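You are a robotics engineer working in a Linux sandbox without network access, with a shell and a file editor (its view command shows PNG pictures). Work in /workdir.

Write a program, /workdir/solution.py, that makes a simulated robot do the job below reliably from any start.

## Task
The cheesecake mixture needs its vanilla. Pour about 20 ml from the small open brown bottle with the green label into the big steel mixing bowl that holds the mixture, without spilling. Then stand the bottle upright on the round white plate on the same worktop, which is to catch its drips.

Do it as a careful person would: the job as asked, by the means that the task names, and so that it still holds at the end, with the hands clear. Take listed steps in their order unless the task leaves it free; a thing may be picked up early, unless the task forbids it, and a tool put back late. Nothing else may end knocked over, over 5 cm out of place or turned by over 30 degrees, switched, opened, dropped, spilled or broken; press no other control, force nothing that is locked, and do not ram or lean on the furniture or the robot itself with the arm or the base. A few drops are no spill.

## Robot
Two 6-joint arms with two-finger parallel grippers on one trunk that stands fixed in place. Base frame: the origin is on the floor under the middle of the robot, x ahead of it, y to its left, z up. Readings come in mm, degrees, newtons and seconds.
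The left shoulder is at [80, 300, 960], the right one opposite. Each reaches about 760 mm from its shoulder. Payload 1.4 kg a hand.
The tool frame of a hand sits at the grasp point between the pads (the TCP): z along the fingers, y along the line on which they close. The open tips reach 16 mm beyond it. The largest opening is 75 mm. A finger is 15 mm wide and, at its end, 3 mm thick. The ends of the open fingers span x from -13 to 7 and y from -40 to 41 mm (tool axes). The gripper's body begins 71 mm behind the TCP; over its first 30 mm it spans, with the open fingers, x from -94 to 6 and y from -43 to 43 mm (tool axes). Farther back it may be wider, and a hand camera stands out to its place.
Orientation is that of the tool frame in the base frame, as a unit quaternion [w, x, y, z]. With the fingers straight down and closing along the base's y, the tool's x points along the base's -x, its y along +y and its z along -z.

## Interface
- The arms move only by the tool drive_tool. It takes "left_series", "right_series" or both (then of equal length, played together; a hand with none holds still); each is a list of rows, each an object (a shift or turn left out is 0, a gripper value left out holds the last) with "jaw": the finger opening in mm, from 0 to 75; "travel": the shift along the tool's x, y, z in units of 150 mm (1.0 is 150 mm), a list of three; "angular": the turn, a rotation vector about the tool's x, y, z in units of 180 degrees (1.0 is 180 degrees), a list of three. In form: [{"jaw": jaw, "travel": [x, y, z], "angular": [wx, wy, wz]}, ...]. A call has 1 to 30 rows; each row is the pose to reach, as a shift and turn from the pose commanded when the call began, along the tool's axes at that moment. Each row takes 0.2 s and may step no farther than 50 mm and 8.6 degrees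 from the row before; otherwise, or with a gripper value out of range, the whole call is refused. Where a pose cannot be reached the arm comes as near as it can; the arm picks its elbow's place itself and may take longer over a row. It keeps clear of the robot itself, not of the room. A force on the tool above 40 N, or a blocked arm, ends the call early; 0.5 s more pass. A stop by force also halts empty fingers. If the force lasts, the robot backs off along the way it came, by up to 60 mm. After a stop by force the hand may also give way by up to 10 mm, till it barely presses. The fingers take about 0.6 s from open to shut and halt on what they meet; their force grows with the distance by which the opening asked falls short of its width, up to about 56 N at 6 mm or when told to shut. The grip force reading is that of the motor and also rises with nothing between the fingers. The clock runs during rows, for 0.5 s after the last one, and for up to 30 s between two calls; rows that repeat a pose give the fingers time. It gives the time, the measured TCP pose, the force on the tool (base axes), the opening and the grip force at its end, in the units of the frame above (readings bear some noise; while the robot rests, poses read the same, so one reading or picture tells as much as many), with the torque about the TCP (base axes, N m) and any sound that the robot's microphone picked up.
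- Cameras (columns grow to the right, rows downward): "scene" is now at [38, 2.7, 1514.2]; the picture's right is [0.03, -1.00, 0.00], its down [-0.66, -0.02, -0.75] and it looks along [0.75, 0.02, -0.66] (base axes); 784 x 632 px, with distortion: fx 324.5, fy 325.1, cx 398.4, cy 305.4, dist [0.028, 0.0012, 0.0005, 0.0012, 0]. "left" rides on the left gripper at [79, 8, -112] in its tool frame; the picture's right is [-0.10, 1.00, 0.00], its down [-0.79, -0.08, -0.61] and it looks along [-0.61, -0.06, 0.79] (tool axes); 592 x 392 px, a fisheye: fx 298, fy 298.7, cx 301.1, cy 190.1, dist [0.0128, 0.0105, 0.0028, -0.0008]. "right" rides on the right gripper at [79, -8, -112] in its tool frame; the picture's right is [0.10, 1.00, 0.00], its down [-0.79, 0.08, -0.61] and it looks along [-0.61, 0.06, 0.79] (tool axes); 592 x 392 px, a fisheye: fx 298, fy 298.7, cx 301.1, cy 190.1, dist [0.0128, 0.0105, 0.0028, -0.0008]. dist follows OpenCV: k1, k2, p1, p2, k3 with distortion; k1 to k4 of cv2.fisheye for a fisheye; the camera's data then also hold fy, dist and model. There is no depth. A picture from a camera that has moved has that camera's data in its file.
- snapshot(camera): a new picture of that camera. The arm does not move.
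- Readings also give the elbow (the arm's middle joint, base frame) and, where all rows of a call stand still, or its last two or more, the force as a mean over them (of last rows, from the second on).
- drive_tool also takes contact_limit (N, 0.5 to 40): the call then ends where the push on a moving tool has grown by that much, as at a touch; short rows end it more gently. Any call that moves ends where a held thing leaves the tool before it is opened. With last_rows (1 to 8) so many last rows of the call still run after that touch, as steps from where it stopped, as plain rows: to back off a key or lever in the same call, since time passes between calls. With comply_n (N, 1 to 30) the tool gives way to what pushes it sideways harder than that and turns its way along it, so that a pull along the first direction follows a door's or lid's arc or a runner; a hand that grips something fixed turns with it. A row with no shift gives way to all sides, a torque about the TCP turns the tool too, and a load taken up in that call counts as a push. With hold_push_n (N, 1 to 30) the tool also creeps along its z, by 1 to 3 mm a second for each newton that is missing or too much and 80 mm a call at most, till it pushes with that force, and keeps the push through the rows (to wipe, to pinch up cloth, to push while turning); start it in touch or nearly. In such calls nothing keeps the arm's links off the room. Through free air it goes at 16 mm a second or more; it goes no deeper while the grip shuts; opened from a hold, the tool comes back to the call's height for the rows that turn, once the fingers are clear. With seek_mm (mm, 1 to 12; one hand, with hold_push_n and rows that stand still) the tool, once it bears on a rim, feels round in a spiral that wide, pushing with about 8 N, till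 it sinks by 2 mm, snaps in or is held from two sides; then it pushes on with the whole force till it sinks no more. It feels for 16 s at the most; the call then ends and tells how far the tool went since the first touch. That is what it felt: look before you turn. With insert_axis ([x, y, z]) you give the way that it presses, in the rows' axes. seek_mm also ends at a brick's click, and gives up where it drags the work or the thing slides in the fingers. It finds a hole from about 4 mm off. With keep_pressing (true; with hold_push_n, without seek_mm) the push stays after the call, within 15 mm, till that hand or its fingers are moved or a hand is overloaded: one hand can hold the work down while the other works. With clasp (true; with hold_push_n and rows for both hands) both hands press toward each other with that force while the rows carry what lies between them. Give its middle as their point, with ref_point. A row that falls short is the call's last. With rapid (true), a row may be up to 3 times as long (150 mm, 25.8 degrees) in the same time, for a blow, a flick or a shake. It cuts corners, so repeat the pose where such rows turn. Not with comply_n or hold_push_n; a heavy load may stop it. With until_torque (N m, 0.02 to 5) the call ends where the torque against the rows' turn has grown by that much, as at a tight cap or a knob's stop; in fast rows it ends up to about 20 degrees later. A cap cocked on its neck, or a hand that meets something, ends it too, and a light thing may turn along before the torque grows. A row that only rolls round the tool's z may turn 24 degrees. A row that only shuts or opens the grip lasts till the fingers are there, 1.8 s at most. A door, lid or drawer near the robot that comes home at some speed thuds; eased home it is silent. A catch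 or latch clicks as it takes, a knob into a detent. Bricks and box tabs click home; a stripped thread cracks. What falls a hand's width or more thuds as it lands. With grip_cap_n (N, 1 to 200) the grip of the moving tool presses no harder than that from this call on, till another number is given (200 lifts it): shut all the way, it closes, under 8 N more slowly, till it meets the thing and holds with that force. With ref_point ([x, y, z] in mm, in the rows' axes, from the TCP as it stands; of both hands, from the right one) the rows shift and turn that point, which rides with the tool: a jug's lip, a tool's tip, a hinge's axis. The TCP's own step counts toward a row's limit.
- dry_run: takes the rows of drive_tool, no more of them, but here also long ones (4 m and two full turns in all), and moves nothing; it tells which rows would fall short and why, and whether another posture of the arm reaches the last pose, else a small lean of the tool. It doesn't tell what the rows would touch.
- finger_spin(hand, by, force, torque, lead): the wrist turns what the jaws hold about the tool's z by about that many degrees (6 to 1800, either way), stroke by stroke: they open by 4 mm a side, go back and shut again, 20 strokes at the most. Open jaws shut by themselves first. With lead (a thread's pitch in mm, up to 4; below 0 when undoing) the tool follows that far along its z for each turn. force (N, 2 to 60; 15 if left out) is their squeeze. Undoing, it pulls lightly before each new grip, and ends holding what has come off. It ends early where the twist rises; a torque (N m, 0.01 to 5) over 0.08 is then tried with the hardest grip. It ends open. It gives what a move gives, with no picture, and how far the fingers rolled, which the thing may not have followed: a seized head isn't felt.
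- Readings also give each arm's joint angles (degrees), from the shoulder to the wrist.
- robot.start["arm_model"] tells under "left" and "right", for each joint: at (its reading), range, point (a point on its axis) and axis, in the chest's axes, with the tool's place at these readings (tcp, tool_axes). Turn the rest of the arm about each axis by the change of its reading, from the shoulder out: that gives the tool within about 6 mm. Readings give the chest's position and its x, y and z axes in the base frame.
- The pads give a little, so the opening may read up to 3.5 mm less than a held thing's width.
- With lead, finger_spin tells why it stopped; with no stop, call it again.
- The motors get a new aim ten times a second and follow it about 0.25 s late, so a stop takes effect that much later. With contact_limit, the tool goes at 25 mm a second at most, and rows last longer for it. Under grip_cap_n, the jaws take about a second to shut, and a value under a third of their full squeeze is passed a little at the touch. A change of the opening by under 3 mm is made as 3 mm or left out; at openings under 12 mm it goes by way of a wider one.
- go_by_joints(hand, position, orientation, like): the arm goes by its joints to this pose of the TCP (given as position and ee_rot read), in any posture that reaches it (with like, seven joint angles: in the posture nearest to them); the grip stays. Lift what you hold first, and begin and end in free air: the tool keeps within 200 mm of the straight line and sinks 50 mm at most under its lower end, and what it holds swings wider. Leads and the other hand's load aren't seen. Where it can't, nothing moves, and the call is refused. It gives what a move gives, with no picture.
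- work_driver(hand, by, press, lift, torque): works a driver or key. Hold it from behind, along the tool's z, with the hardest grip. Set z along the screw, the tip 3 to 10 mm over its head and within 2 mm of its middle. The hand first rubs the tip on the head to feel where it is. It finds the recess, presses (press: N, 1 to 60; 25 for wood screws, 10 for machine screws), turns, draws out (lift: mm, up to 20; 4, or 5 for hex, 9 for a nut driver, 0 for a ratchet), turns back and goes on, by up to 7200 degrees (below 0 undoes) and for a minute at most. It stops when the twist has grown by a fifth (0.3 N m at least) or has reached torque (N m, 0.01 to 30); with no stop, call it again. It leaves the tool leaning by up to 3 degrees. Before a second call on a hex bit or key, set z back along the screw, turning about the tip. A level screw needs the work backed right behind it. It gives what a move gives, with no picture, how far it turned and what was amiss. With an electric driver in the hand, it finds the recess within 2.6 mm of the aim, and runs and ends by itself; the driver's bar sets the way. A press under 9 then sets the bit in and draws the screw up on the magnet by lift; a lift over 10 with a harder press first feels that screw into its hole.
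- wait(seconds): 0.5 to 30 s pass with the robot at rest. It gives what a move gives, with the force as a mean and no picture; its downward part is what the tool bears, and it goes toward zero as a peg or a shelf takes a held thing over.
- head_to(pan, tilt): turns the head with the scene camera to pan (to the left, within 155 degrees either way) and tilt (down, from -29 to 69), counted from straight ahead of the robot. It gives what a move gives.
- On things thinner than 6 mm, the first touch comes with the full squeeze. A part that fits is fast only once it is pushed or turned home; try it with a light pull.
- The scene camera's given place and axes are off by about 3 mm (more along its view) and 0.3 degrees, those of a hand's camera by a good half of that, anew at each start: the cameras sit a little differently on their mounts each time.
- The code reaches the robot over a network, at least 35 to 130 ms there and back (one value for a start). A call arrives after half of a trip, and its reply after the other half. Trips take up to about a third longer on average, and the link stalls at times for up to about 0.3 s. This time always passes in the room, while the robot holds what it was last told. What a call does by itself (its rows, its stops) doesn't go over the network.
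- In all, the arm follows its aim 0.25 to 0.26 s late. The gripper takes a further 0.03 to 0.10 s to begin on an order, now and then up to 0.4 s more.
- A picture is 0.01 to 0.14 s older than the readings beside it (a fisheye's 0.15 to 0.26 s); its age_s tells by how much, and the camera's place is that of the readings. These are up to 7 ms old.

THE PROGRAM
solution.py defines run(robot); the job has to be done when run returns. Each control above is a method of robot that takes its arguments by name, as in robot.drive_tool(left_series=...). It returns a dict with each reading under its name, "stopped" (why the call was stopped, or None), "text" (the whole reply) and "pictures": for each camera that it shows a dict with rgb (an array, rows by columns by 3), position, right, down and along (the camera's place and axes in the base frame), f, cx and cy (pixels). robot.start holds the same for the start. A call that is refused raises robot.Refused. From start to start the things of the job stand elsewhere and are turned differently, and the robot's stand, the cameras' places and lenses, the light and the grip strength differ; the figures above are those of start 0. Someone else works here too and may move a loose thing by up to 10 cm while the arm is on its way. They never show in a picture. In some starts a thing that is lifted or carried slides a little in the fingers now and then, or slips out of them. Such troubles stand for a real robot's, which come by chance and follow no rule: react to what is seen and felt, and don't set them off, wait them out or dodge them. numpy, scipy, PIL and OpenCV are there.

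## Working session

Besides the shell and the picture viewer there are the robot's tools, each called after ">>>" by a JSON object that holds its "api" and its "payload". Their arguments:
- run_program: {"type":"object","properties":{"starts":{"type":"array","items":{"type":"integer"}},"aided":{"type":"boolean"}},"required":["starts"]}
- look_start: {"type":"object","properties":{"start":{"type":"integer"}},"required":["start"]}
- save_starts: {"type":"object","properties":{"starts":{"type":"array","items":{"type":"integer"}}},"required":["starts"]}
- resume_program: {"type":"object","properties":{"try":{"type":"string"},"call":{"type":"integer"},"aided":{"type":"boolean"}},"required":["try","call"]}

Start 0 reads:
time: 0.0
left_position: [306.9, 297.5, 885.2]
left_ee_rot: [0.003, 0.006, 1.0, -0.003]
left_force: [-0.3, 0.6, 0.5]
left_wrist_torque: [0.0, 0.02, 0.06]
left_finger_gap: 74.9
left_finger_force: 0.1
left_joint angles: [0.4, 7.8, 0.0, 118.2, 53.5, 89.7, -0.2]
left_elbow: [115.8, 300.1, 1222.0]
right_position: [397.8, -297.5, 884.2]
right_ee_rot: [0.002, -0.004, 1.0, 0.003]
right_force: [-0.7, 0.0, -0.1]
right_wrist_torque: [-0.01, -0.02, 0.02]
right_finger_gap: 74.9
right_finger_force: 0.1
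right_joint angles: [0.2, 26.8, 0.0, 93.3, 59.8, 89.6, -0.2]
right_elbow: [198.9, -299.1, 1195.9]
chest position: [-0.1, 0.0, 960.1]
chest axes: [[1.0, 0.0, 0.0], [0.0, 1.0, 0.0], [0.0, 0.0, 1.0]]
head pan, tilt: [1.9, 41.5]
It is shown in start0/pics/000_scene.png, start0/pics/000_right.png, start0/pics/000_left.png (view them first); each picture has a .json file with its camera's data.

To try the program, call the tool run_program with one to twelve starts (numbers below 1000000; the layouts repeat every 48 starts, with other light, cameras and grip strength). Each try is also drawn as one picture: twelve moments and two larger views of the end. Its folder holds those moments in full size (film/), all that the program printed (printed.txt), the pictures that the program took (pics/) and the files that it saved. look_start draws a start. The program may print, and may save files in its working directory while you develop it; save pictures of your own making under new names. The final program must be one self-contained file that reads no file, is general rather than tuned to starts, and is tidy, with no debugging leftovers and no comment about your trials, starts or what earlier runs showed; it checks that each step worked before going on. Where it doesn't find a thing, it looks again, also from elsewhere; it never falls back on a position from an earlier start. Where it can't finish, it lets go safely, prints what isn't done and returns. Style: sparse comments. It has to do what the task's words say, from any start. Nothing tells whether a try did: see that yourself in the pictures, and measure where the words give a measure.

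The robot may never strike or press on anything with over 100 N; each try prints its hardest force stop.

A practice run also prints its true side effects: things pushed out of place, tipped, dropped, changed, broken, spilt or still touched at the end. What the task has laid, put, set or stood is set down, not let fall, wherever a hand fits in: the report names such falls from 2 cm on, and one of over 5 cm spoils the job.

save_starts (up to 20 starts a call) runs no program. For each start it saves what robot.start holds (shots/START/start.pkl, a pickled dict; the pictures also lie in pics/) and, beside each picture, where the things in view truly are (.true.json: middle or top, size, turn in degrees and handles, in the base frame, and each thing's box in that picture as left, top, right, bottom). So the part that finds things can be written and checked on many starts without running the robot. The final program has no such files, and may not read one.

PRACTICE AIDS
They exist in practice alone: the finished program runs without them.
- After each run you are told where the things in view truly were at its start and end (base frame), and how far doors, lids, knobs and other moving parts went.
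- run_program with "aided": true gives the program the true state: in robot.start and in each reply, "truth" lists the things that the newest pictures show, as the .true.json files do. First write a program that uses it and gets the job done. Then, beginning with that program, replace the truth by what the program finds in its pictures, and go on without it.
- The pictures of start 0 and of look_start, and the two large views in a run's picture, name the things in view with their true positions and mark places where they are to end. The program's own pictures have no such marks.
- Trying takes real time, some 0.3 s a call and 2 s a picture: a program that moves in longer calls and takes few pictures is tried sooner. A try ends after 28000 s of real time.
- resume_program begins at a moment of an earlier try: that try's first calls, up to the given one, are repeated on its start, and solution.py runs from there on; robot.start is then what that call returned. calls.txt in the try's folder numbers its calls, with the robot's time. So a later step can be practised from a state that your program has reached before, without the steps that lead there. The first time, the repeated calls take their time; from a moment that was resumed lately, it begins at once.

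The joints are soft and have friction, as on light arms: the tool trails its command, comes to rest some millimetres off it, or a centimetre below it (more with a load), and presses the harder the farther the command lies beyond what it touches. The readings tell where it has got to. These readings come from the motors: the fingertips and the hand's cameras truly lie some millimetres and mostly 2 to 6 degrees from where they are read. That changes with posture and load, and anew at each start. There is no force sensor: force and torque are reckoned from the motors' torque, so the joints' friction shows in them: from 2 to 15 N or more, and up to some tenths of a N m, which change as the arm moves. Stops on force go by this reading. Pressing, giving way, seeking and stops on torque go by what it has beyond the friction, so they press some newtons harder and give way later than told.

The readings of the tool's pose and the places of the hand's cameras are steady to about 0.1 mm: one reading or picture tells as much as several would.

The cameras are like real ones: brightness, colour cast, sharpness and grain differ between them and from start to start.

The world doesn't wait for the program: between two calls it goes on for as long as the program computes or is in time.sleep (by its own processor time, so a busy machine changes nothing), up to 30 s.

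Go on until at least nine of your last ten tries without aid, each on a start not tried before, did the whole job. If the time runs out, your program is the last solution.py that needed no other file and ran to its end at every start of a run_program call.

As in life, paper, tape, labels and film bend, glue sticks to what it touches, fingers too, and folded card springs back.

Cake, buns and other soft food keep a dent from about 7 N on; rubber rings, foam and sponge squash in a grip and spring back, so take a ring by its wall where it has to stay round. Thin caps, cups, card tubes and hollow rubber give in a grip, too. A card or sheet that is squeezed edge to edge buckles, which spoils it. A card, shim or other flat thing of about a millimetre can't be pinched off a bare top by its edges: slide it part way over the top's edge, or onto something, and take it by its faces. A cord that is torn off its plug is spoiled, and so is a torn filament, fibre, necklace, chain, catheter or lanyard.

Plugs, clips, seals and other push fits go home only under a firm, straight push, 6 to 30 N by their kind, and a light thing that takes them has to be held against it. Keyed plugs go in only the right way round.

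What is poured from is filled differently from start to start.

```bash
cd /workdir; ls -laR . | head -50; cat start0/pics/*.json; nproc; free -g; python3 -c "import cv2, numpy, scipy; print(cv2.__version__, numpy.__version__, scipy.__version__)"
```

```text
.:
total 16
drwxr-xr-x  4 agent agent 4096 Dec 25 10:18 .
drwxr-xr-x 22 root  root  4096 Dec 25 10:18 ..
drwxr-xr-x  2 agent agent 4096 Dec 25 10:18 pics
drwxr-xr-x  3 agent agent 4096 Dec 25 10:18 start0

./pics:
total 8
drwxr-xr-x 2 agent agent 4096 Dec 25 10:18 .
drwxr-xr-x 4 agent agent 4096 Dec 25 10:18 ..

./start0:
total 12
drwxr-xr-x 3 agent agent 4096 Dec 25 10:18 .
drwxr-xr-x 4 agent agent 4096 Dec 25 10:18 ..
drwxr-xr-x 2 agent agent 4096 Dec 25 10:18 pics

./start0/pics:
total 1328
drwxr-xr-x 2 agent agent   4096 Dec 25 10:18 .
drwxr-xr-x 3 agent agent   4096 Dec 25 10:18 ..
-rw-r--r-- 1 agent agent    270 Jan  1  1970 000_left.json
-rw-r--r-- 1 agent agent 280063 Jan  1  1970 000_left.png
-rw-r--r-- 1 agent agent    271 Jan  1  1970 000_right.json
-rw-r--r-- 1 agent agent 330097 Jan  1  1970 000_right.png
-rw-r--r-- 1 agent agent    269 Jan  1  1970 000_scene.json
-rw-r--r-- 1 agent agent 722681 Jan  1  1970 000_scene.png
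{"position": [227.6, 306.3, 997.5], "right": [0.109, 0.994, -0.0052], "down": [0.7807, -0.0824, 0.6195], "along": [0.6154, -0.0716, -0.785], "f": 298.0, "cx": 301.1, "cy": 190.1, "fy": 298.7, "dist": [0.0128, 0.0105, 0.0028, -0.0008], "model": "fisheye", "age_s": 0.196}{"position": [317.3, -308.0, 996.2], "right": [-0.1053, 0.9944, 0.006], "down": [0.7841, 0.0793, 0.6155], "along": [0.6116, 0.0695, -0.7881], "f": 298.0, "cx": 301.1, "cy": 190.1, "fy": 298.7, "dist": [0.0128, 0.0105, 0.0028, -0.0008], "model": "fisheye", "age_s": 0.251}{"position": [38.0, 2.7, 1514.2], "right": [0.0324, -0.9995, 0.0], "down": [-0.6617, -0.0214, -0.7495], "along": [0.7491, 0.0243, -0.6621], "f": 324.5, "cx": 398.4, "cy": 305.4, "fy": 325.1, "dist": [0.028, 0.0012, 0.0005, 0.0012, 0], "model": "radial", "age_s": 0.031}2
               total        used        free      shared  buff/cache   available
Mem:               3           0           3           0           0           3
Swap:              0           0           0
4.12.0 2.3.5 1.16.1
```

View /workdir/start0/pics/000_scene.png

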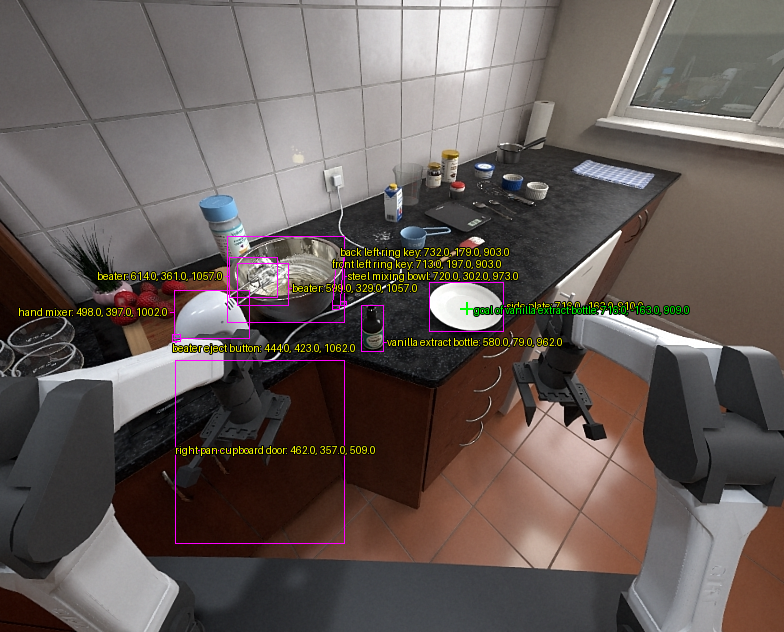

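View /workdir/start0/pics/000_right.png

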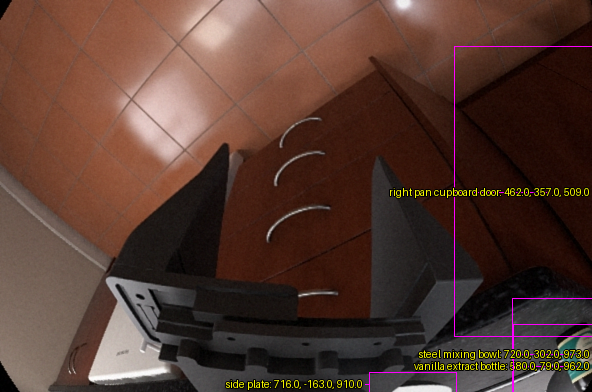

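View /workdir/start0/pics/000_left.png

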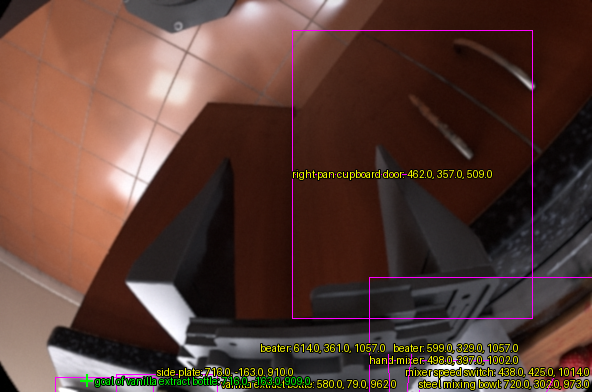

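>>> {"api": "save_starts", "payload": {"starts": [0,1,2,3,4,5,6,7,8,9,10,11,12,13,14,15,16,17,18,19]}}

```text
shots/0: start.pkl, pics/000_scene.true.json, pics/000_right.true.json, pics/000_left.true.json
shots/1: start.pkl, pics/000_scene.true.json, pics/000_right.true.json, pics/000_left.true.json
shots/2: start.pkl, pics/000_scene.true.json, pics/000_right.true.json, pics/000_left.true.json
shots/3: start.pkl, pics/000_scene.true.json, pics/000_right.true.json, pics/000_left.true.json
shots/4: start.pkl, pics/000_scene.true.json, pics/000_right.true.json, pics/000_left.true.json
shots/5: start.pkl, pics/000_scene.true.json, pics/000_right.true.json, pics/000_left.true.json
shots/6: start.pkl, pics/000_scene.true.json, pics/000_right.true.json, pics/000_left.true.json
shots/7: start.pkl, pics/000_scene.true.json, pics/000_right.true.json, pics/000_left.true.json
shots/8: start.pkl, pics/000_scene.true.json, pics/000_right.true.json, pics/000_left.true.json
shots/9: start.pkl, pics/000_scene.true.json, pics/000_right.true.json, pics/000_left.true.json
shots/10: start.pkl, pics/000_scene.true.json, pics/000_right.true.json, pics/000_left.true.json
shots/11: start.pkl, pics/000_scene.true.json, pics/000_right.true.json, pics/000_left.true.json
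shots/12: start.pkl, pics/000_scene.true.json, pics/000_right.true.json, pics/000_left.true.json
shots/13: start.pkl, pics/000_scene.true.json, pics/000_right.true.json, pics/000_left.true.json
shots/14: start.pkl, pics/000_scene.true.json, pics/000_right.true.json, pics/000_left.true.json
shots/15: start.pkl, pics/000_scene.true.json, pics/000_right.true.json, pics/000_left.true.json
shots/16: start.pkl, pics/000_scene.true.json, pics/000_right.true.json, pics/000_left.true.json
shots/17: start.pkl, pics/000_scene.true.json, pics/000_right.true.json, pics/000_left.true.json
shots/18: start.pkl, pics/000_scene.true.json, pics/000_right.true.json, pics/000_left.true.json
shots/19: start.pkl, pics/000_scene.true.json, pics/000_right.true.json, pics/000_left.true.json
```

```bash
cd /workdir; ls -R shots | head -30; cat shots/0/pics/*scene*.true.json; python3 -c "
import pickle
d=pickle.load(open('shots/0/start.pkl','rb'))
for k,v in d.items():
    if k!='pictures': print(k, v)
print({k:{a:(b if a!='rgb' else b.shape) for a,b in v.items()} for k,v in d['pictures'].items()})
"
```

```text
shots:
0
1
10
11
12
13
14
15
16
17
18
19
2
3
4
5
6
7
8
9

shots/0:
pics
start.pkl

shots/0/pics:
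000_left.json
000_left.png
000_left.true.json
{"time_s": 0.0, "things": [{"name": "vanilla extract bottle", "centre": [580.0, 79.0, 962.0], "size": [49.0, 49.0, 124.0], "yaw": -72.0, "tilt": 0, "foot_top_z": [900.0, 1023.0], "box": [361, 305, 383, 351]}, {"name": "steel mixing bowl", "centre": [720.0, 302.0, 973.0], "size": [285.0, 285.0, 139.0], "yaw": -45.0, "tilt": 0, "foot_top_z": [903.0, 1042.0], "box": [227, 236, 344, 322]}, {"name": "side plate", "centre": [716.0, -163.0, 910.0], "size": [200.0, 197.0, 20.0], "yaw": -70.0, "tilt": 0, "foot_top_z": [900.0, 920.0], "box": [429, 282, 503, 331]}, {"name": "mixer speed switch", "centre": [438.0, 425.0, 1014.0], "handles": [[435.0, 427.0, 1014.0]], "moves": "slides", "axis": [0.0, 0.0, 1.0], "now": -0.0, "shut_open": [0.0, 21.0]}, {"name": "hand mixer", "centre": [498.0, 397.0, 1002.0], "size": [126.0, 88.0, 199.0], "yaw": -26.0, "tilt": 0, "foot_top_z": [903.0, 1102.0], "handles": [[456.0, 417.0, 988.0]], "box": [174, 290, 249, 338]}, {"name": "beater eject button", "centre": [444.0, 423.0, 1062.0], "handles": [[438.0, 425.0, 1064.0]], "moves": "slides", "axis": [0.88, -0.42, -0.24], "now": -0.0, "shut_open": [0.0, 5.0], "box": [172, 334, 180, 341]}, {"name": "beater", "centre": [599.0, 329.0, 1057.0], "size": [50.0, 50.0, 166.0], "yaw": 64.0, "tilt": 90, "foot_top_z": [1023.0, 1091.0], "box": [237, 263, 288, 305]}, {"name": "beater", "centre": [614.0, 361.0, 1057.0], "size": [50.0, 50.0, 166.0], "yaw": 64.0, "tilt": 90, "foot_top_z": [1025.0, 1089.0], "box": [229, 257, 277, 297]}, {"name": "right pan cupboard door", "centre": [462.0, 357.0, 509.0], "handles": [[347.0, 415.0, 730.0]], "moves": "turns", "axis": [0.0, 0.0, 1.0], "pivot": [569.0, 236.0, 500.0], "now": 0.0, "shut_open": [0.0, 92.0], "box": [175, 360, 344,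 543]}, {"name": "front left ring key", "centre": [713.0, 197.0, 903.0], "handles": [[713.0, 197.0, 904.0]], "moves": "slides", "axis": [0.0, 0.0, -1.0], "now": -0.0, "shut_open": [0.0, 2.0], "box": [332, 305, 339, 309]}, {"name": "back left ring key", "centre": [732.0, 179.0, 903.0], "handles": [[732.0, 179.0, 904.0]], "moves": "slides", "axis": [0.0, 0.0, -1.0], "now": -0.0, "shut_open": [0.0, 2.0], "box": [340, 301, 346, 305]}]}stopped None
text time: 0.0
left_position: [306.9, 297.5, 885.2]
left_ee_rot: [0.003, 0.006, 1.0, -0.003]
left_force: [-0.3, 0.6, 0.5]
left_wrist_torque: [0.0, 0.02, 0.06]
left_finger_gap: 74.9
left_finger_force: 0.1
left_joint angles: [0.4, 7.8, 0.0, 118.2, 53.5, 89.7, -0.2]
left_elbow: [115.8, 300.1, 1222.0]
right_position: [397.8, -297.5, 884.2]
right_ee_rot: [0.002, -0.004, 1.0, 0.003]
right_force: [-0.7, 0.0, -0.1]
right_wrist_torque: [-0.01, -0.02, 0.02]
right_finger_gap: 74.9
right_finger_force: 0.1
right_joint angles: [0.2, 26.8, 0.0, 93.3, 59.8, 89.6, -0.2]
right_elbow: [198.9, -299.1, 1195.9]
chest position: [-0.1, 0.0, 960.1]
chest axes: [[1.0, 0.0, 0.0], [0.0, 1.0, 0.0], [0.0, 0.0, 1.0]]
head pan, tilt: [1.9, 41.5]
time 0.0
left_position [306.9, 297.5, 885.2]
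left_ee_rot [0.003, 0.006, 1.0, -0.003]
left_force [-0.3, 0.6, 0.5]
left_wrist_torque [0.0, 0.02, 0.06]
left_finger_gap 74.9
left_finger_force 0.1
left_joint angles [0.4, 7.8, 0.0, 118.2, 53.5, 89.7, -0.2]
left_elbow [115.8, 300.1, 1222.0]
right_position [397.8, -297.5, 884.2]
right_ee_rot [0.002, -0.004, 1.0, 0.003]
right_force [-0.7, 0.0, -0.1]
right_wrist_torque [-0.01, -0.02, 0.02]
right_finger_gap 74.9
right_finger_force 0.1
right_joint angles [0.2, 26.8, 0.0, 93.3, 59.8, 89.6, -0.2]
right_elbow [198.9, -299.1, 1195.9]
chest position [-0.1, 0.0, 960.1]
chest axes [[1.0, 0.0, 0.0], [0.0, 1.0, 0.0], [0.0, 0.0, 1.0]]
head pan, tilt [1.9, 41.5]
arm_model {'left': {'at': [0.42, 7.84, 0.0, 118.24, 53.47, 89.69, -0.23], 'range': [[-148.0, 173.0], [-88.0, 118.0], [0.0, 0.0], [2.0, 175.0], [-88.0, 88.0], [2.0, 178.0], [-118.0, 118.0]], 'point': [[60.0, 300.0, -40.9], [80.0, 299.8, 0.0], [80.0, 299.8, 0.0], [116.0, 299.6, 261.5], [349.4, 297.8, 165.7], [389.4, 297.6, 92.0], [350.2, 297.7, 56.4]], 'axis': [[0.0, 0.0, -1.0], [0.0074, 1.0, 0.0], [0.0, 0.0, 0.0], [0.0074, 1.0, 0.0], [0.0074, 1.0, 0.0], [0.9999, -0.0074, 0.0078], [-0.0077, 0.0055, 1.0]], 'slides': [False, False, False, False, False, False, False], 'tcp': [307.2, 297.5, -74.9], 'tool_axes': [[-0.9999, 0.0115, -0.0078], [0.0115, 0.9999, -0.0054], [0.0077, -0.0055, -1.0]]}, 'right': {'at': [0.24, 26.82, 0.0, 93.26, 59.76, 89.6, -0.22], 'range': [[-148.0, 173.0], [-88.0, 118.0], [0.0, 0.0], [2.0, 175.0], [-88.0, 88.0], [2.0, 178.0], [-118.0, 118.0]], 'point': [[60.0, -300.0, -40.9], [80.0, -299.9, 0.0], [80.0, -299.9, 0.0], [199.1, -299.4, 235.6], [441.2, -298.4, 164.7], [480.9, -298.2, 90.8], [441.5, -298.2, 55.4]], 'axis': [[0.0, 0.0, 1.0], [-0.0042, 1.0, 0.0], [0.0, 0.0, 0.0], [-0.0042, 1.0, 0.0], [-0.0042, 1.0, 0.0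], [-1.0, -0.0042, -0.0027], [0.0027, 0.0069, -1.0]], 'slides': [False, False, False, False, False, False, False], 'tcp': [397.8, -297.6, -75.7], 'tool_axes': [[-1.0, -0.0081, -0.0027], [-0.0082, 0.9999, 0.0069], [0.0027, 0.0069, -1.0]]}}
{'scene': {'position': array([  38. ,    2.7, 1514.2]), 'right': array([ 0.0324, -0.9995,  0.    ]), 'down': array([-0.6617, -0.0214, -0.7495]), 'along': array([ 0.7491,  0.0243, -0.6621]), 'f': 324.5, 'cx': 398.4, 'cy': 305.4, 'fy': 325.1, 'dist': array([0.028 , 0.0012, 0.0005, 0.0012, 0.    ]), 'model': 'radial', 'age_s': 0.031, 'rgb': (632, 784, 3)}, 'right': {'position': array([ 317.3, -308. ,  996.2]), 'right': array([-0.1053,  0.9944,  0.006 ]), 'down': array([0.7841, 0.0793, 0.6155]), 'along': array([ 0.6116,  0.0695, -0.7881]), 'f': 298.0, 'cx': 301.1, 'cy': 190.1, 'fy': 298.7, 'dist': array([ 0.0128,  0.0105,  0.0028, -0.0008]), 'model': 'fisheye', 'age_s': 0.251, 'rgb': (392, 592, 3)}, 'left': {'position': array([227.6, 306.3, 997.5]), 'right': array([ 0.109 ,  0.994 , -0.0052]), 'down': array([ 0.7807, -0.0824,  0.6195]), 'along': array([ 0.6154, -0.0716, -0.785 ]), 'f': 298.0, 'cx': 301.1, 'cy': 190.1, 'fy': 298.7, 'dist': array([ 0.0128,  0.0105,  0.0028, -0.0008]), 'model': 'fisheye', 'age_s': 0.196, 'rgb': (392, 592, 3)}}
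```

>>> {"api": "save_starts", "payload": {"starts": [20,21,22,23,24,25,26,27,28,29,30,31,32,33,34,35,36,37,38,39]}}

```text
shots/20: start.pkl, pics/000_scene.true.json, pics/000_right.true.json, pics/000_left.true.json
shots/21: start.pkl, pics/000_scene.true.json, pics/000_right.true.json, pics/000_left.true.json
shots/22: start.pkl, pics/000_scene.true.json, pics/000_right.true.json, pics/000_left.true.json
shots/23: start.pkl, pics/000_scene.true.json, pics/000_right.true.json, pics/000_left.true.json
shots/24: start.pkl, pics/000_scene.true.json, pics/000_right.true.json, pics/000_left.true.json
shots/25: start.pkl, pics/000_scene.true.json, pics/000_right.true.json, pics/000_left.true.json
shots/26: start.pkl, pics/000_scene.true.json, pics/000_right.true.json, pics/000_left.true.json
shots/27: start.pkl, pics/000_scene.true.json, pics/000_right.true.json, pics/000_left.true.json
shots/28: start.pkl, pics/000_scene.true.json, pics/000_right.true.json, pics/000_left.true.json
shots/29: start.pkl, pics/000_scene.true.json, pics/000_right.true.json, pics/000_left.true.json
shots/30: start.pkl, pics/000_scene.true.json, pics/000_right.true.json, pics/000_left.true.json
shots/31: start.pkl, pics/000_scene.true.json, pics/000_right.true.json, pics/000_left.true.json
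shots/32: start.pkl, pics/000_scene.true.json, pics/000_right.true.json, pics/000_left.true.json
shots/33: start.pkl, pics/000_scene.true.json, pics/000_right.true.json, pics/000_left.true.json
shots/34: start.pkl, pics/000_scene.true.json, pics/000_right.true.json, pics/000_left.true.json
shots/35: start.pkl, pics/000_scene.true.json, pics/000_right.true.json, pics/000_left.true.json
shots/36: start.pkl, pics/000_scene.true.json, pics/000_right.true.json, pics/000_left.true.json
shots/37: start.pkl, pics/000_scene.true.json, pics/000_right.true.json, pics/000_left.true.json
shots/38: start.pkl, pics/000_scene.true.json, pics/000_right.true.json, pics/000_left.true.json
shots/39: start.pkl, pics/000_scene.true.json, pics/000_right.true.json, pics/000_left.true.json
```

>>> {"api": "save_starts", "payload": {"starts": [40,41,42,43,44,45,46,47,48,49,50,51,96,97,98,99]}}

```text
shots/40: start.pkl, pics/000_scene.true.json, pics/000_right.true.json, pics/000_left.true.json
shots/41: start.pkl, pics/000_scene.true.json, pics/000_right.true.json, pics/000_left.true.json
shots/42: start.pkl, pics/000_scene.true.json, pics/000_right.true.json, pics/000_left.true.json
shots/43: start.pkl, pics/000_scene.true.json, pics/000_right.true.json, pics/000_left.true.json
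shots/44: start.pkl, pics/000_scene.true.json, pics/000_right.true.json, pics/000_left.true.json
shots/45: start.pkl, pics/000_scene.true.json, pics/000_right.true.json, pics/000_left.true.json
shots/46: start.pkl, pics/000_scene.true.json, pics/000_right.true.json, pics/000_left.true.json
shots/47: start.pkl, pics/000_scene.true.json, pics/000_right.true.json, pics/000_left.true.json
shots/48: start.pkl, pics/000_scene.true.json, pics/000_right.true.json, pics/000_left.true.json
shots/49: start.pkl, pics/000_scene.true.json, pics/000_right.true.json, pics/000_left.true.json
shots/50: start.pkl, pics/000_scene.true.json, pics/000_right.true.json, pics/000_left.true.json
shots/51: start.pkl, pics/000_scene.true.json, pics/000_right.true.json, pics/000_left.true.json
shots/96: start.pkl, pics/000_scene.true.json, pics/000_right.true.json, pics/000_left.true.json
shots/97: start.pkl, pics/000_scene.true.json, pics/000_right.true.json, pics/000_left.true.json
shots/98: start.pkl, pics/000_scene.true.json, pics/000_right.true.json, pics/000_left.true.json
shots/99: start.pkl, pics/000_scene.true.json, pics/000_right.true.json, pics/000_left.true.json
```

```bash
cd /workdir; mkdir -p dev; cat > dev/tab.py <<'E'
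import pickle, json, glob, os, numpy as np
ids=sorted(int(x) for x in os.listdir('shots'))
for s in ids:
    d=pickle.load(open(f'shots/{s}/start.pkl','rb'))
    t=json.load(open(f'shots/{s}/pics/000_scene.true.json'))['things']
    g=lambda n:[x for x in t if x['name']==n]
    f=lambda n:(lambda x:(f"{[int(v) for v in x[0]['centre']]} {[int(v) for v in x[0]['size']]} y{int(x[0]['yaw'])}" if x else None))(g(n))
    print(s,'B',f('vanilla extract bottle'),'| W',f('steel mixing bowl'),'| P',f('side plate'),'| M',f('hand mixer'), '| L',[int(v) for v in d['left_position']],'R',[int(v) for v in d['right_position']], d['head pan, tilt'], int(d['chest position'][2]))
E
python3 dev/tab.py
```

```text
0 B [580, 79, 962] [49, 49, 124] y-72 | W [720, 302, 973] [285, 285, 139] y-45 | P [716, -163, 910] [200, 197, 20] y-70 | M [498, 397, 1002] [126, 88, 199] y-26 | L [306, 297, 885] R [397, -297, 884] [1.9, 41.5] 960
1 B [549, 106, 962] [49, 49, 124] y-88 | W [685, 266, 973] [285, 285, 139] y-45 | P [697, -187, 910] [200, 197, 20] y126 | M [463, 361, 1002] [126, 88, 199] y-26 | L [390, 222, 887] R [397, -300, 884] [13.8, 39.4] 960
2 B [581, 60, 962] [49, 49, 124] y-159 | W [685, 266, 973] [285, 285, 139] y-45 | P [706, -228, 910] [200, 197, 20] y-146 | M [463, 361, 1002] [126, 88, 199] y-26 | L [384, 224, 889] R [397, -297, 884] [7.7, 46.9] 959
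3 B [648, -40, 962] [49, 49, 124] y86 | W [649, 231, 973] [285, 285, 139] y-45 | P [614, -225, 910] [200, 197, 20] y-42 | M [428, 326, 1002] [126, 88, 199] y-26 | L [298, 244, 883] R [399, -297, 884] [-5.4, 46.3] 960
4 B [549, 77, 962] [49, 49, 124] y164 | W [685, 266, 973] [285, 285, 139] y-45 | P [679, -113, 910] [200, 197, 20] y-45 | M [463, 361, 1002] [126, 88, 199] y-26 | L [388, 223, 885] R [396, -302, 884] [5.1, 31.6] 959
5 B [470, -83, 962] [49, 49, 124] y-130 | W [649, 231, 973] [285, 285, 139] y-45 | P [626, -228, 910] [200, 197, 20] y-18 | M [428, 326, 1002] [126, 88, 199] y-26 | L [299, 244, 886] R [394, -303, 885] [1.4, 36.8] 960
6 B [528, 78, 962] [49, 49, 124] y-143 | W [649, 302, 973] [285, 285, 139] y-45 | P [621, -147, 910] [200, 197, 20] y-107 | M [428, 397, 1002] [126, 88, 199] y-26 | L [306, 298, 885] R [396, -299, 884] [6.0, 42.4] 960
7 B [564, 30, 962] [49, 49, 124] y38 | W [685, 266, 973] [285, 285, 139] y-45 | P [680, -227, 910] [200, 197, 20] y30 | M [463, 361, 1002] [126, 88, 199] y-26 | L [384, 222, 893] R [397, -300, 884] [2.7, 37.4] 959
8 B [540, -59, 962] [49, 49, 124] y-81 | W [649, 231, 973] [285, 285, 139] y-45 | P [638, -232, 910] [200, 197, 20] y125 | M [428, 326, 1002] [126, 88, 199] y-26 | L [299, 243, 885] R [397, -300, 884] [3.0, 42.8] 959
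9 B [586, -47, 962] [49, 49, 124] y159 | W [685, 266, 973] [285, 285, 139] y-45 | P [668, -209, 910] [200, 197, 20] y130 | M [463, 361, 1002] [126, 88, 199] y-26 | L [387, 224, 886] R [397, -301, 884] [3.9, 34.1] 960
10 B [575, 94, 962] [49, 49, 124] y-105 | W [649, 302, 973] [285, 285, 139] y-45 | P [623, -165, 910] [200, 197, 20] y-52 | M [428, 397, 1002] [126, 88, 199] y-26 | L [305, 298, 884] R [397, -302, 884] [1.6, 43.5] 960
11 B [489, 27, 962] [49, 49, 124] y-84 | W [649, 302, 973] [285, 285, 139] y-45 | P [690, -204, 910] [200, 197, 20] y131 | M [428, 397, 1002] [126, 88, 199] y-26 | L [308, 300, 885] R [398, -299, 884] [11.6, 39.4] 960
12 B [563, 55, 962] [49, 49, 124] y173 | W [720, 302, 973] [285, 285, 139] y-45 | P [692, -132, 910] [200, 197, 20] y-152 | M [498, 397, 1002] [126, 88, 199] y-26 | L [305, 301, 884] R [394, -297, 884] [16.1, 38.9] 960
13 B [536, 33, 962] [49, 49, 124] y174 | W [685, 266, 973] [285, 285, 139] y-45 | P [614, -140, 910] [200, 197, 20] y30 | M [463, 361, 1002] [126, 88, 199] y-26 | L [384, 224, 891] R [397, -302, 884] [11.1, 47.9] 960
14 B [573, 60, 962] [49, 49, 124] y75 | W [685, 266, 973] [285, 285, 139] y-45 | P [675, -185, 910] [200, 197, 20] y142 | M [463, 361, 1002] [126, 88, 199] y-26 | L [388, 222, 885] R [398, -301, 884] [2.2, 34.0] 960
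15 B [554, 37, 962] [49, 49, 124] y-160 | W [685, 266, 973] [285, 285, 139] y-45 | P [682, -189, 910] [200, 197, 20] y60 | M [463, 361, 1002] [126, 88, 199] y-26 | L [387, 222, 885] R [398, -301, 884] [4.3, 33.5] 960
16 B [526, -50, 962] [49, 49, 124] y60 | W [685, 266, 973] [285, 285, 139] y-45 | P [689, -180, 910] [200, 197, 20] y-134 | M [463, 361, 1002] [126, 88, 199] y-26 | L [387, 221, 894] R [401, -301, 890] [5.5, 44.1] 960
17 B [515, 34, 962] [49, 49, 124] y176 | W [649, 302, 973] [285, 285, 139] y-45 | P [643, -78, 910] [200, 197, 20] y-45 | M [428, 397, 1002] [126, 88, 199] y-26 | L [306, 299, 884] R [397, -303, 884] [7.3, 50.2] 960
18 B [566, 18, 962] [49, 49, 124] y115 | W [720, 302, 973] [285, 285, 139] y-45 | P [684, -138, 910] [200, 197, 20] y-42 | M [498, 397, 1002] [126, 88, 199] y-26 | L [306, 302, 884] R [396, -299, 884] [1.5, 33.7] 959
19 B [578, 101, 962] [49, 49, 124] y-25 | W [720, 302, 973] [285, 285, 139] y-45 | P [594, -89, 910] [200, 197, 20] y43 | M [498, 397, 1002] [126, 88, 199] y-26 | L [306, 301, 885] R [397, -299, 884] [4.4, 41.1] 960
20 B [508, 127, 962] [49, 49, 124] y-21 | W [649, 302, 973] [285, 285, 139] y-45 | P [571, -61, 910] [200, 197, 20] y22 | M [428, 397, 1002] [126, 88, 199] y-26 | L [306, 299, 884] R [396, -300, 884] [1.3, 49.9] 960
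21 B [527, 47, 962] [49, 49, 124] y54 | W [685, 266, 973] [285, 285, 139] y-45 | P [644, -170, 910] [200, 197, 20] y-102 | M [463, 361, 1002] [126, 88, 199] y-26 | L [388, 224, 885] R [393, -302, 884] [14.2, 48.5] 960
22 B [539, -30, 962] [49, 49, 124] y23 | W [685, 266, 973] [285, 285, 139] y-45 | P [647, -165, 910] [200, 197, 20] y-58 | M [463, 361, 1002] [126, 88, 199] y-26 | L [389, 224, 886] R [397, -302, 884] [0.4, 36.8] 959
23 B [585, 107, 962] [49, 49, 124] y-87 | W [720, 302, 973] [285, 285, 139] y-45 | P [668, -131, 910] [200, 197, 20] y33 | M [498, 397, 1002] [126, 88, 199] y-26 | L [306, 301, 885] R [396, -302, 884] [18.2, 41.9] 960
24 B [518, 61, 962] [49, 49, 124] y94 | W [649, 231, 973] [285, 285, 139] y-45 | P [626, -181, 910] [200, 197, 20] y129 | M [428, 326, 1002] [126, 88, 199] y-26 | L [300, 246, 884] R [397, -298, 884] [10.7, 39.3] 960
25 B [472, -96, 962] [49, 49, 124] y-10 | W [649, 231, 973] [285, 285, 139] y-45 | P [629, -218, 910] [200, 197, 20] y160 | M [428, 326, 1002] [126, 88, 199] y-26 | L [299, 244, 885] R [398, -300, 884] [10.0, 38.8] 960
26 B [559, 16, 962] [49, 49, 124] y-86 | W [685, 266, 973] [285, 285, 139] y-45 | P [685, -224, 910] [200, 197, 20] y128 | M [463, 361, 1002] [126, 88, 199] y-26 | L [387, 224, 888] R [397, -301, 884] [7.8, 47.0] 959
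27 B [612, 69, 962] [49, 49, 124] y-39 | W [720, 302, 973] [285, 285, 139] y-45 | P [691, -121, 910] [200, 197, 20] y-32 | M [498, 397, 1002] [126, 88, 199] y-26 | L [306, 297, 885] R [398, -299, 885] [19.7, 44.0] 960
28 B [540, 17, 962] [49, 49, 124] y-160 | W [685, 266, 973] [285, 285, 139] y-45 | P [620, -176, 910] [200, 197, 20] y145 | M [463, 361, 1002] [126, 88, 199] y-26 | L [388, 223, 885] R [398, -297, 884] [-2.8, 36.9] 959
29 B [522, 13, 962] [49, 49, 124] y161 | W [685, 266, 973] [285, 285, 139] y-45 | P [684, -174, 910] [200, 197, 20] y37 | M [463, 361, 1002] [126, 88, 199] y-26 | L [389, 223, 885] R [396, -302, 884] [8.1, 45.6] 960
30 B [561, -4, 962] [49, 49, 124] y-117 | W [685, 266, 973] [285, 285, 139] y-45 | P [712, -237, 910] [200, 197, 20] y-136 | M [463, 361, 1002] [126, 88, 199] y-26 | L [388, 224, 885] R [398, -300, 884] [0.8, 41.5] 959
31 B [552, 126, 962] [49, 49, 124] y-99 | W [685, 266, 973] [285, 285, 139] y-45 | P [692, -227, 910] [200, 197, 20] y114 | M [463, 361, 1002] [126, 88, 199] y-26 | L [387, 223, 885] R [397, -299, 884] [-5.4, 37.6] 960
32 B [543, 25, 962] [49, 49, 124] y85 | W [649, 302, 973] [285, 285, 139] y-45 | P [645, -177, 910] [200, 197, 20] y-108 | M [428, 397, 1002] [126, 88, 199] y-26 | L [307, 300, 884] R [398, -301, 883] [6.0, 41.3] 960
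33 B [616, 52, 962] [49, 49, 124] y71 | W [720, 302, 973] [285, 285, 139] y-45 | P [685, -156, 910] [200, 197, 20] y-116 | M [498, 397, 1002] [126, 88, 199] y-26 | L [308, 299, 884] R [397, -300, 884] [11.9, 35.3] 960
34 B [557, 7, 962] [49, 49, 124] y-74 | W [685, 266, 973] [285, 285, 139] y-45 | P [679, -113, 910] [200, 197, 20] y-45 | M [463, 361, 1002] [126, 88, 199] y-26 | L [386, 222, 885] R [399, -300, 884] [-0.4, 43.1] 960
35 B [488, -13, 962] [49, 49, 124] y131 | W [649, 302, 973] [285, 285, 139] y-45 | P [641, -150, 910] [200, 197, 20] y-136 | M [428, 397, 1002] [126, 88, 199] y-26 | L [306, 297, 884] R [394, -297, 884] [-0.8, 47.6] 959
36 B [487, 80, 962] [49, 49, 124] y21 | W [649, 302, 973] [285, 285, 139] y-45 | P [571, -95, 910] [200, 197, 20] y-159 | M [428, 397, 1002] [126, 88, 199] y-26 | L [305, 299, 884] R [397, -301, 884] [0.3, 50.6] 959
37 B [513, -33, 962] [49, 49, 124] y127 | W [685, 266, 973] [285, 285, 139] y-45 | P [653, -169, 910] [200, 197, 20] y121 | M [463, 361, 1002] [126, 88, 199] y-26 | L [388, 221, 886] R [397, -302, 884] [-5.3, 48.2] 959
38 B [578, 8, 962] [49, 49, 124] y77 | W [685, 266, 973] [285, 285, 139] y-45 | P [699, -231, 910] [200, 197, 20] y5 | M [463, 361, 1002] [126, 88, 199] y-26 | L [384, 223, 890] R [397, -297, 884] [1.6, 36.9] 960
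39 B [552, 93, 962] [49, 49, 124] y-118 | W [685, 266, 973] [285, 285, 139] y-45 | P [670, -194, 910] [200, 197, 20] y49 | M [463, 361, 1002] [126, 88, 199] y-26 | L [386, 222, 885] R [396, -303, 884] [15.3, 42.7] 960
40 B [540, 33, 962] [49, 49, 124] y35 | W [649, 302, 973] [285, 285, 139] y-45 | P [610, -141, 910] [200, 197, 20] y-158 | M [428, 397, 1002] [126, 88, 199] y-26 | L [306, 299, 884] R [397, -300, 884] [6.6, 41.6] 960
41 B [542, 19, 962] [49, 49, 124] y-106 | W [649, 231, 973] [285, 285, 139] y-45 | P [571, -179, 910] [200, 197, 20] y132 | M [428, 326, 1002] [126, 88, 199] y-26 | L [299, 244, 884] R [399, -299, 884] [6.6, 37.7] 960
42 B [574, 10, 962] [49, 49, 124] y-128 | W [685, 266, 973] [285, 285, 139] y-45 | P [733, -226, 910] [200, 197, 20] y131 | M [463, 361, 1002] [126, 88, 199] y-26 | L [388, 223, 884] R [393, -300, 884] [-2.9, 40.4] 960
43 B [667, 1, 962] [49, 49, 124] y-100 | W [685, 266, 973] [285, 285, 139] y-45 | P [704, -246, 910] [200, 197, 20] y30 | M [463, 361, 1002] [126, 88, 199] y-26 | L [388, 221, 885] R [396, -299, 884] [10.7, 47.3] 960
44 B [520, 108, 962] [49, 49, 124] y-161 | W [649, 302, 973] [285, 285, 139] y-45 | P [629, -132, 910] [200, 197, 20] y118 | M [428, 397, 1002] [126, 88, 199] y-26 | L [305, 300, 885] R [394, -299, 884] [9.6, 41.7] 960
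45 B [513, -67, 962] [49, 49, 124] y34 | W [685, 266, 973] [285, 285, 139] y-45 | P [670, -190, 910] [200, 197, 20] y-24 | M [463, 361, 1002] [126, 88, 199] y-26 | L [387, 222, 885] R [397, -301, 884] [-1.1, 47.5] 960
46 B [573, -13, 962] [49, 49, 124] y49 | W [685, 266, 973] [285, 285, 139] y-45 | P [686, -199, 910] [200, 197, 20] y-30 | M [463, 361, 1002] [126, 88, 199] y-26 | L [387, 221, 885] R [398, -299, 884] [10.3, 42.9] 960
47 B [525, 28, 962] [49, 49, 124] y-101 | W [649, 302, 973] [285, 285, 139] y-45 | P [658, -174, 910] [200, 197, 20] y-55 | M [428, 397, 1002] [126, 88, 199] y-26 | L [305, 300, 886] R [397, -302, 884] [11.2, 45.3] 959
48 B [580, 79, 962] [49, 49, 124] y-72 | W [720, 302, 973] [285, 285, 139] y-45 | P [716, -163, 910] [200, 197, 20] y-70 | M [498, 397, 1002] [126, 88, 199] y-26 | L [307, 300, 885] R [397, -302, 884] [4.5, 48.0] 959
49 B [549, 106, 962] [49, 49, 124] y-88 | W [685, 266, 973] [285, 285, 139] y-45 | P [697, -187, 910] [200, 197, 20] y126 | M [463, 361, 1002] [126, 88, 199] y-26 | L [389, 222, 888] R [397, -302, 884] [11.5, 44.5] 960
50 B [581, 60, 962] [49, 49, 124] y-159 | W [685, 266, 973] [285, 285, 139] y-45 | P [706, -228, 910] [200, 197, 20] y-146 | M [463, 361, 1002] [126, 88, 199] y-26 | L [384, 225, 892] R [397, -302, 884] [-4.3, 49.4] 960
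51 B [648, -40, 962] [49, 49, 124] y86 | W [649, 231, 973] [285, 285, 139] y-45 | P [614, -225, 910] [200, 197, 20] y-42 | M [428, 326, 1002] [126, 88, 199] y-26 | L [298, 244, 883] R [399, -297, 884] [6.6, 43.4] 959
96 B [580, 79, 962] [49, 49, 124] y-72 | W [720, 302, 973] [285, 285, 139] y-45 | P [716, -163, 910] [200, 197, 20] y-70 | M [498, 397, 1002] [126, 88, 199] y-26 | L [307, 300, 885] R [397, -302, 884] [12.5, 46.6] 960
97 B [549, 106, 962] [49, 49, 124] y-88 | W [685, 266, 973] [285, 285, 139] y-45 | P [697, -187, 910] [200, 197, 20] y126 | M [463, 361, 1002] [126, 88, 199] y-26 | L [389, 222, 888] R [397, -299, 884] [1.0, 47.7] 960
98 B [581, 60, 962] [49, 49, 124] y-159 | W [685, 266, 973] [285, 285, 139] y-45 | P [706, -228, 910] [200, 197, 20] y-146 | M [463, 361, 1002] [126, 88, 199] y-26 | L [383, 225, 889] R [397, -297, 884] [-8.2, 51.5] 960
99 B [648, -40, 962] [49, 49, 124] y86 | W [649, 231, 973] [285, 285, 139] y-45 | P [614, -225, 910] [200, 197, 20] y-42 | M [428, 326, 1002] [126, 88, 199] y-26 | L [298, 244, 883] R [399, -297, 884] [-1.3, 43.4] 960
```

```bash
cd /workdir; cat > dev/mont.py <<'E'
import pickle, numpy as np, cv2, sys
ids=[int(x) for x in sys.argv[2:]]
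ims=[]
for s in ids:
    d=pickle.load(open(f'shots/{s}/start.pkl','rb'))
    im=d['pictures']['scene']['rgb'][100:450,120:640].copy()
    cv2.putText(im,str(s),(5,20),0,0.7,(255,255,0),2)
    ims.append(im)
while len(ims)%3: ims.append(ims[0]*0)
M=np.vstack([np.hstack(ims[i:i+3]) for i in range(0,len(ims),3)])
cv2.imwrite(sys.argv[1],M[...,::-1])
E
python3 dev/mont.py dev/m1.png 0 1 2 3 4 5 6 7 8 9 10 11
python3 -c "
import pickle,cv2
d=pickle.load(open('shots/0/start.pkl','rb'))
im=d['pictures']['scene']['rgb'][180:400,160:540]
cv2.imwrite('dev/z.png',cv2.resize(im,None,fx=4,fy=4,interpolation=cv2.INTER_CUBIC)[...,::-1])
"
```

```text
(no output)
```

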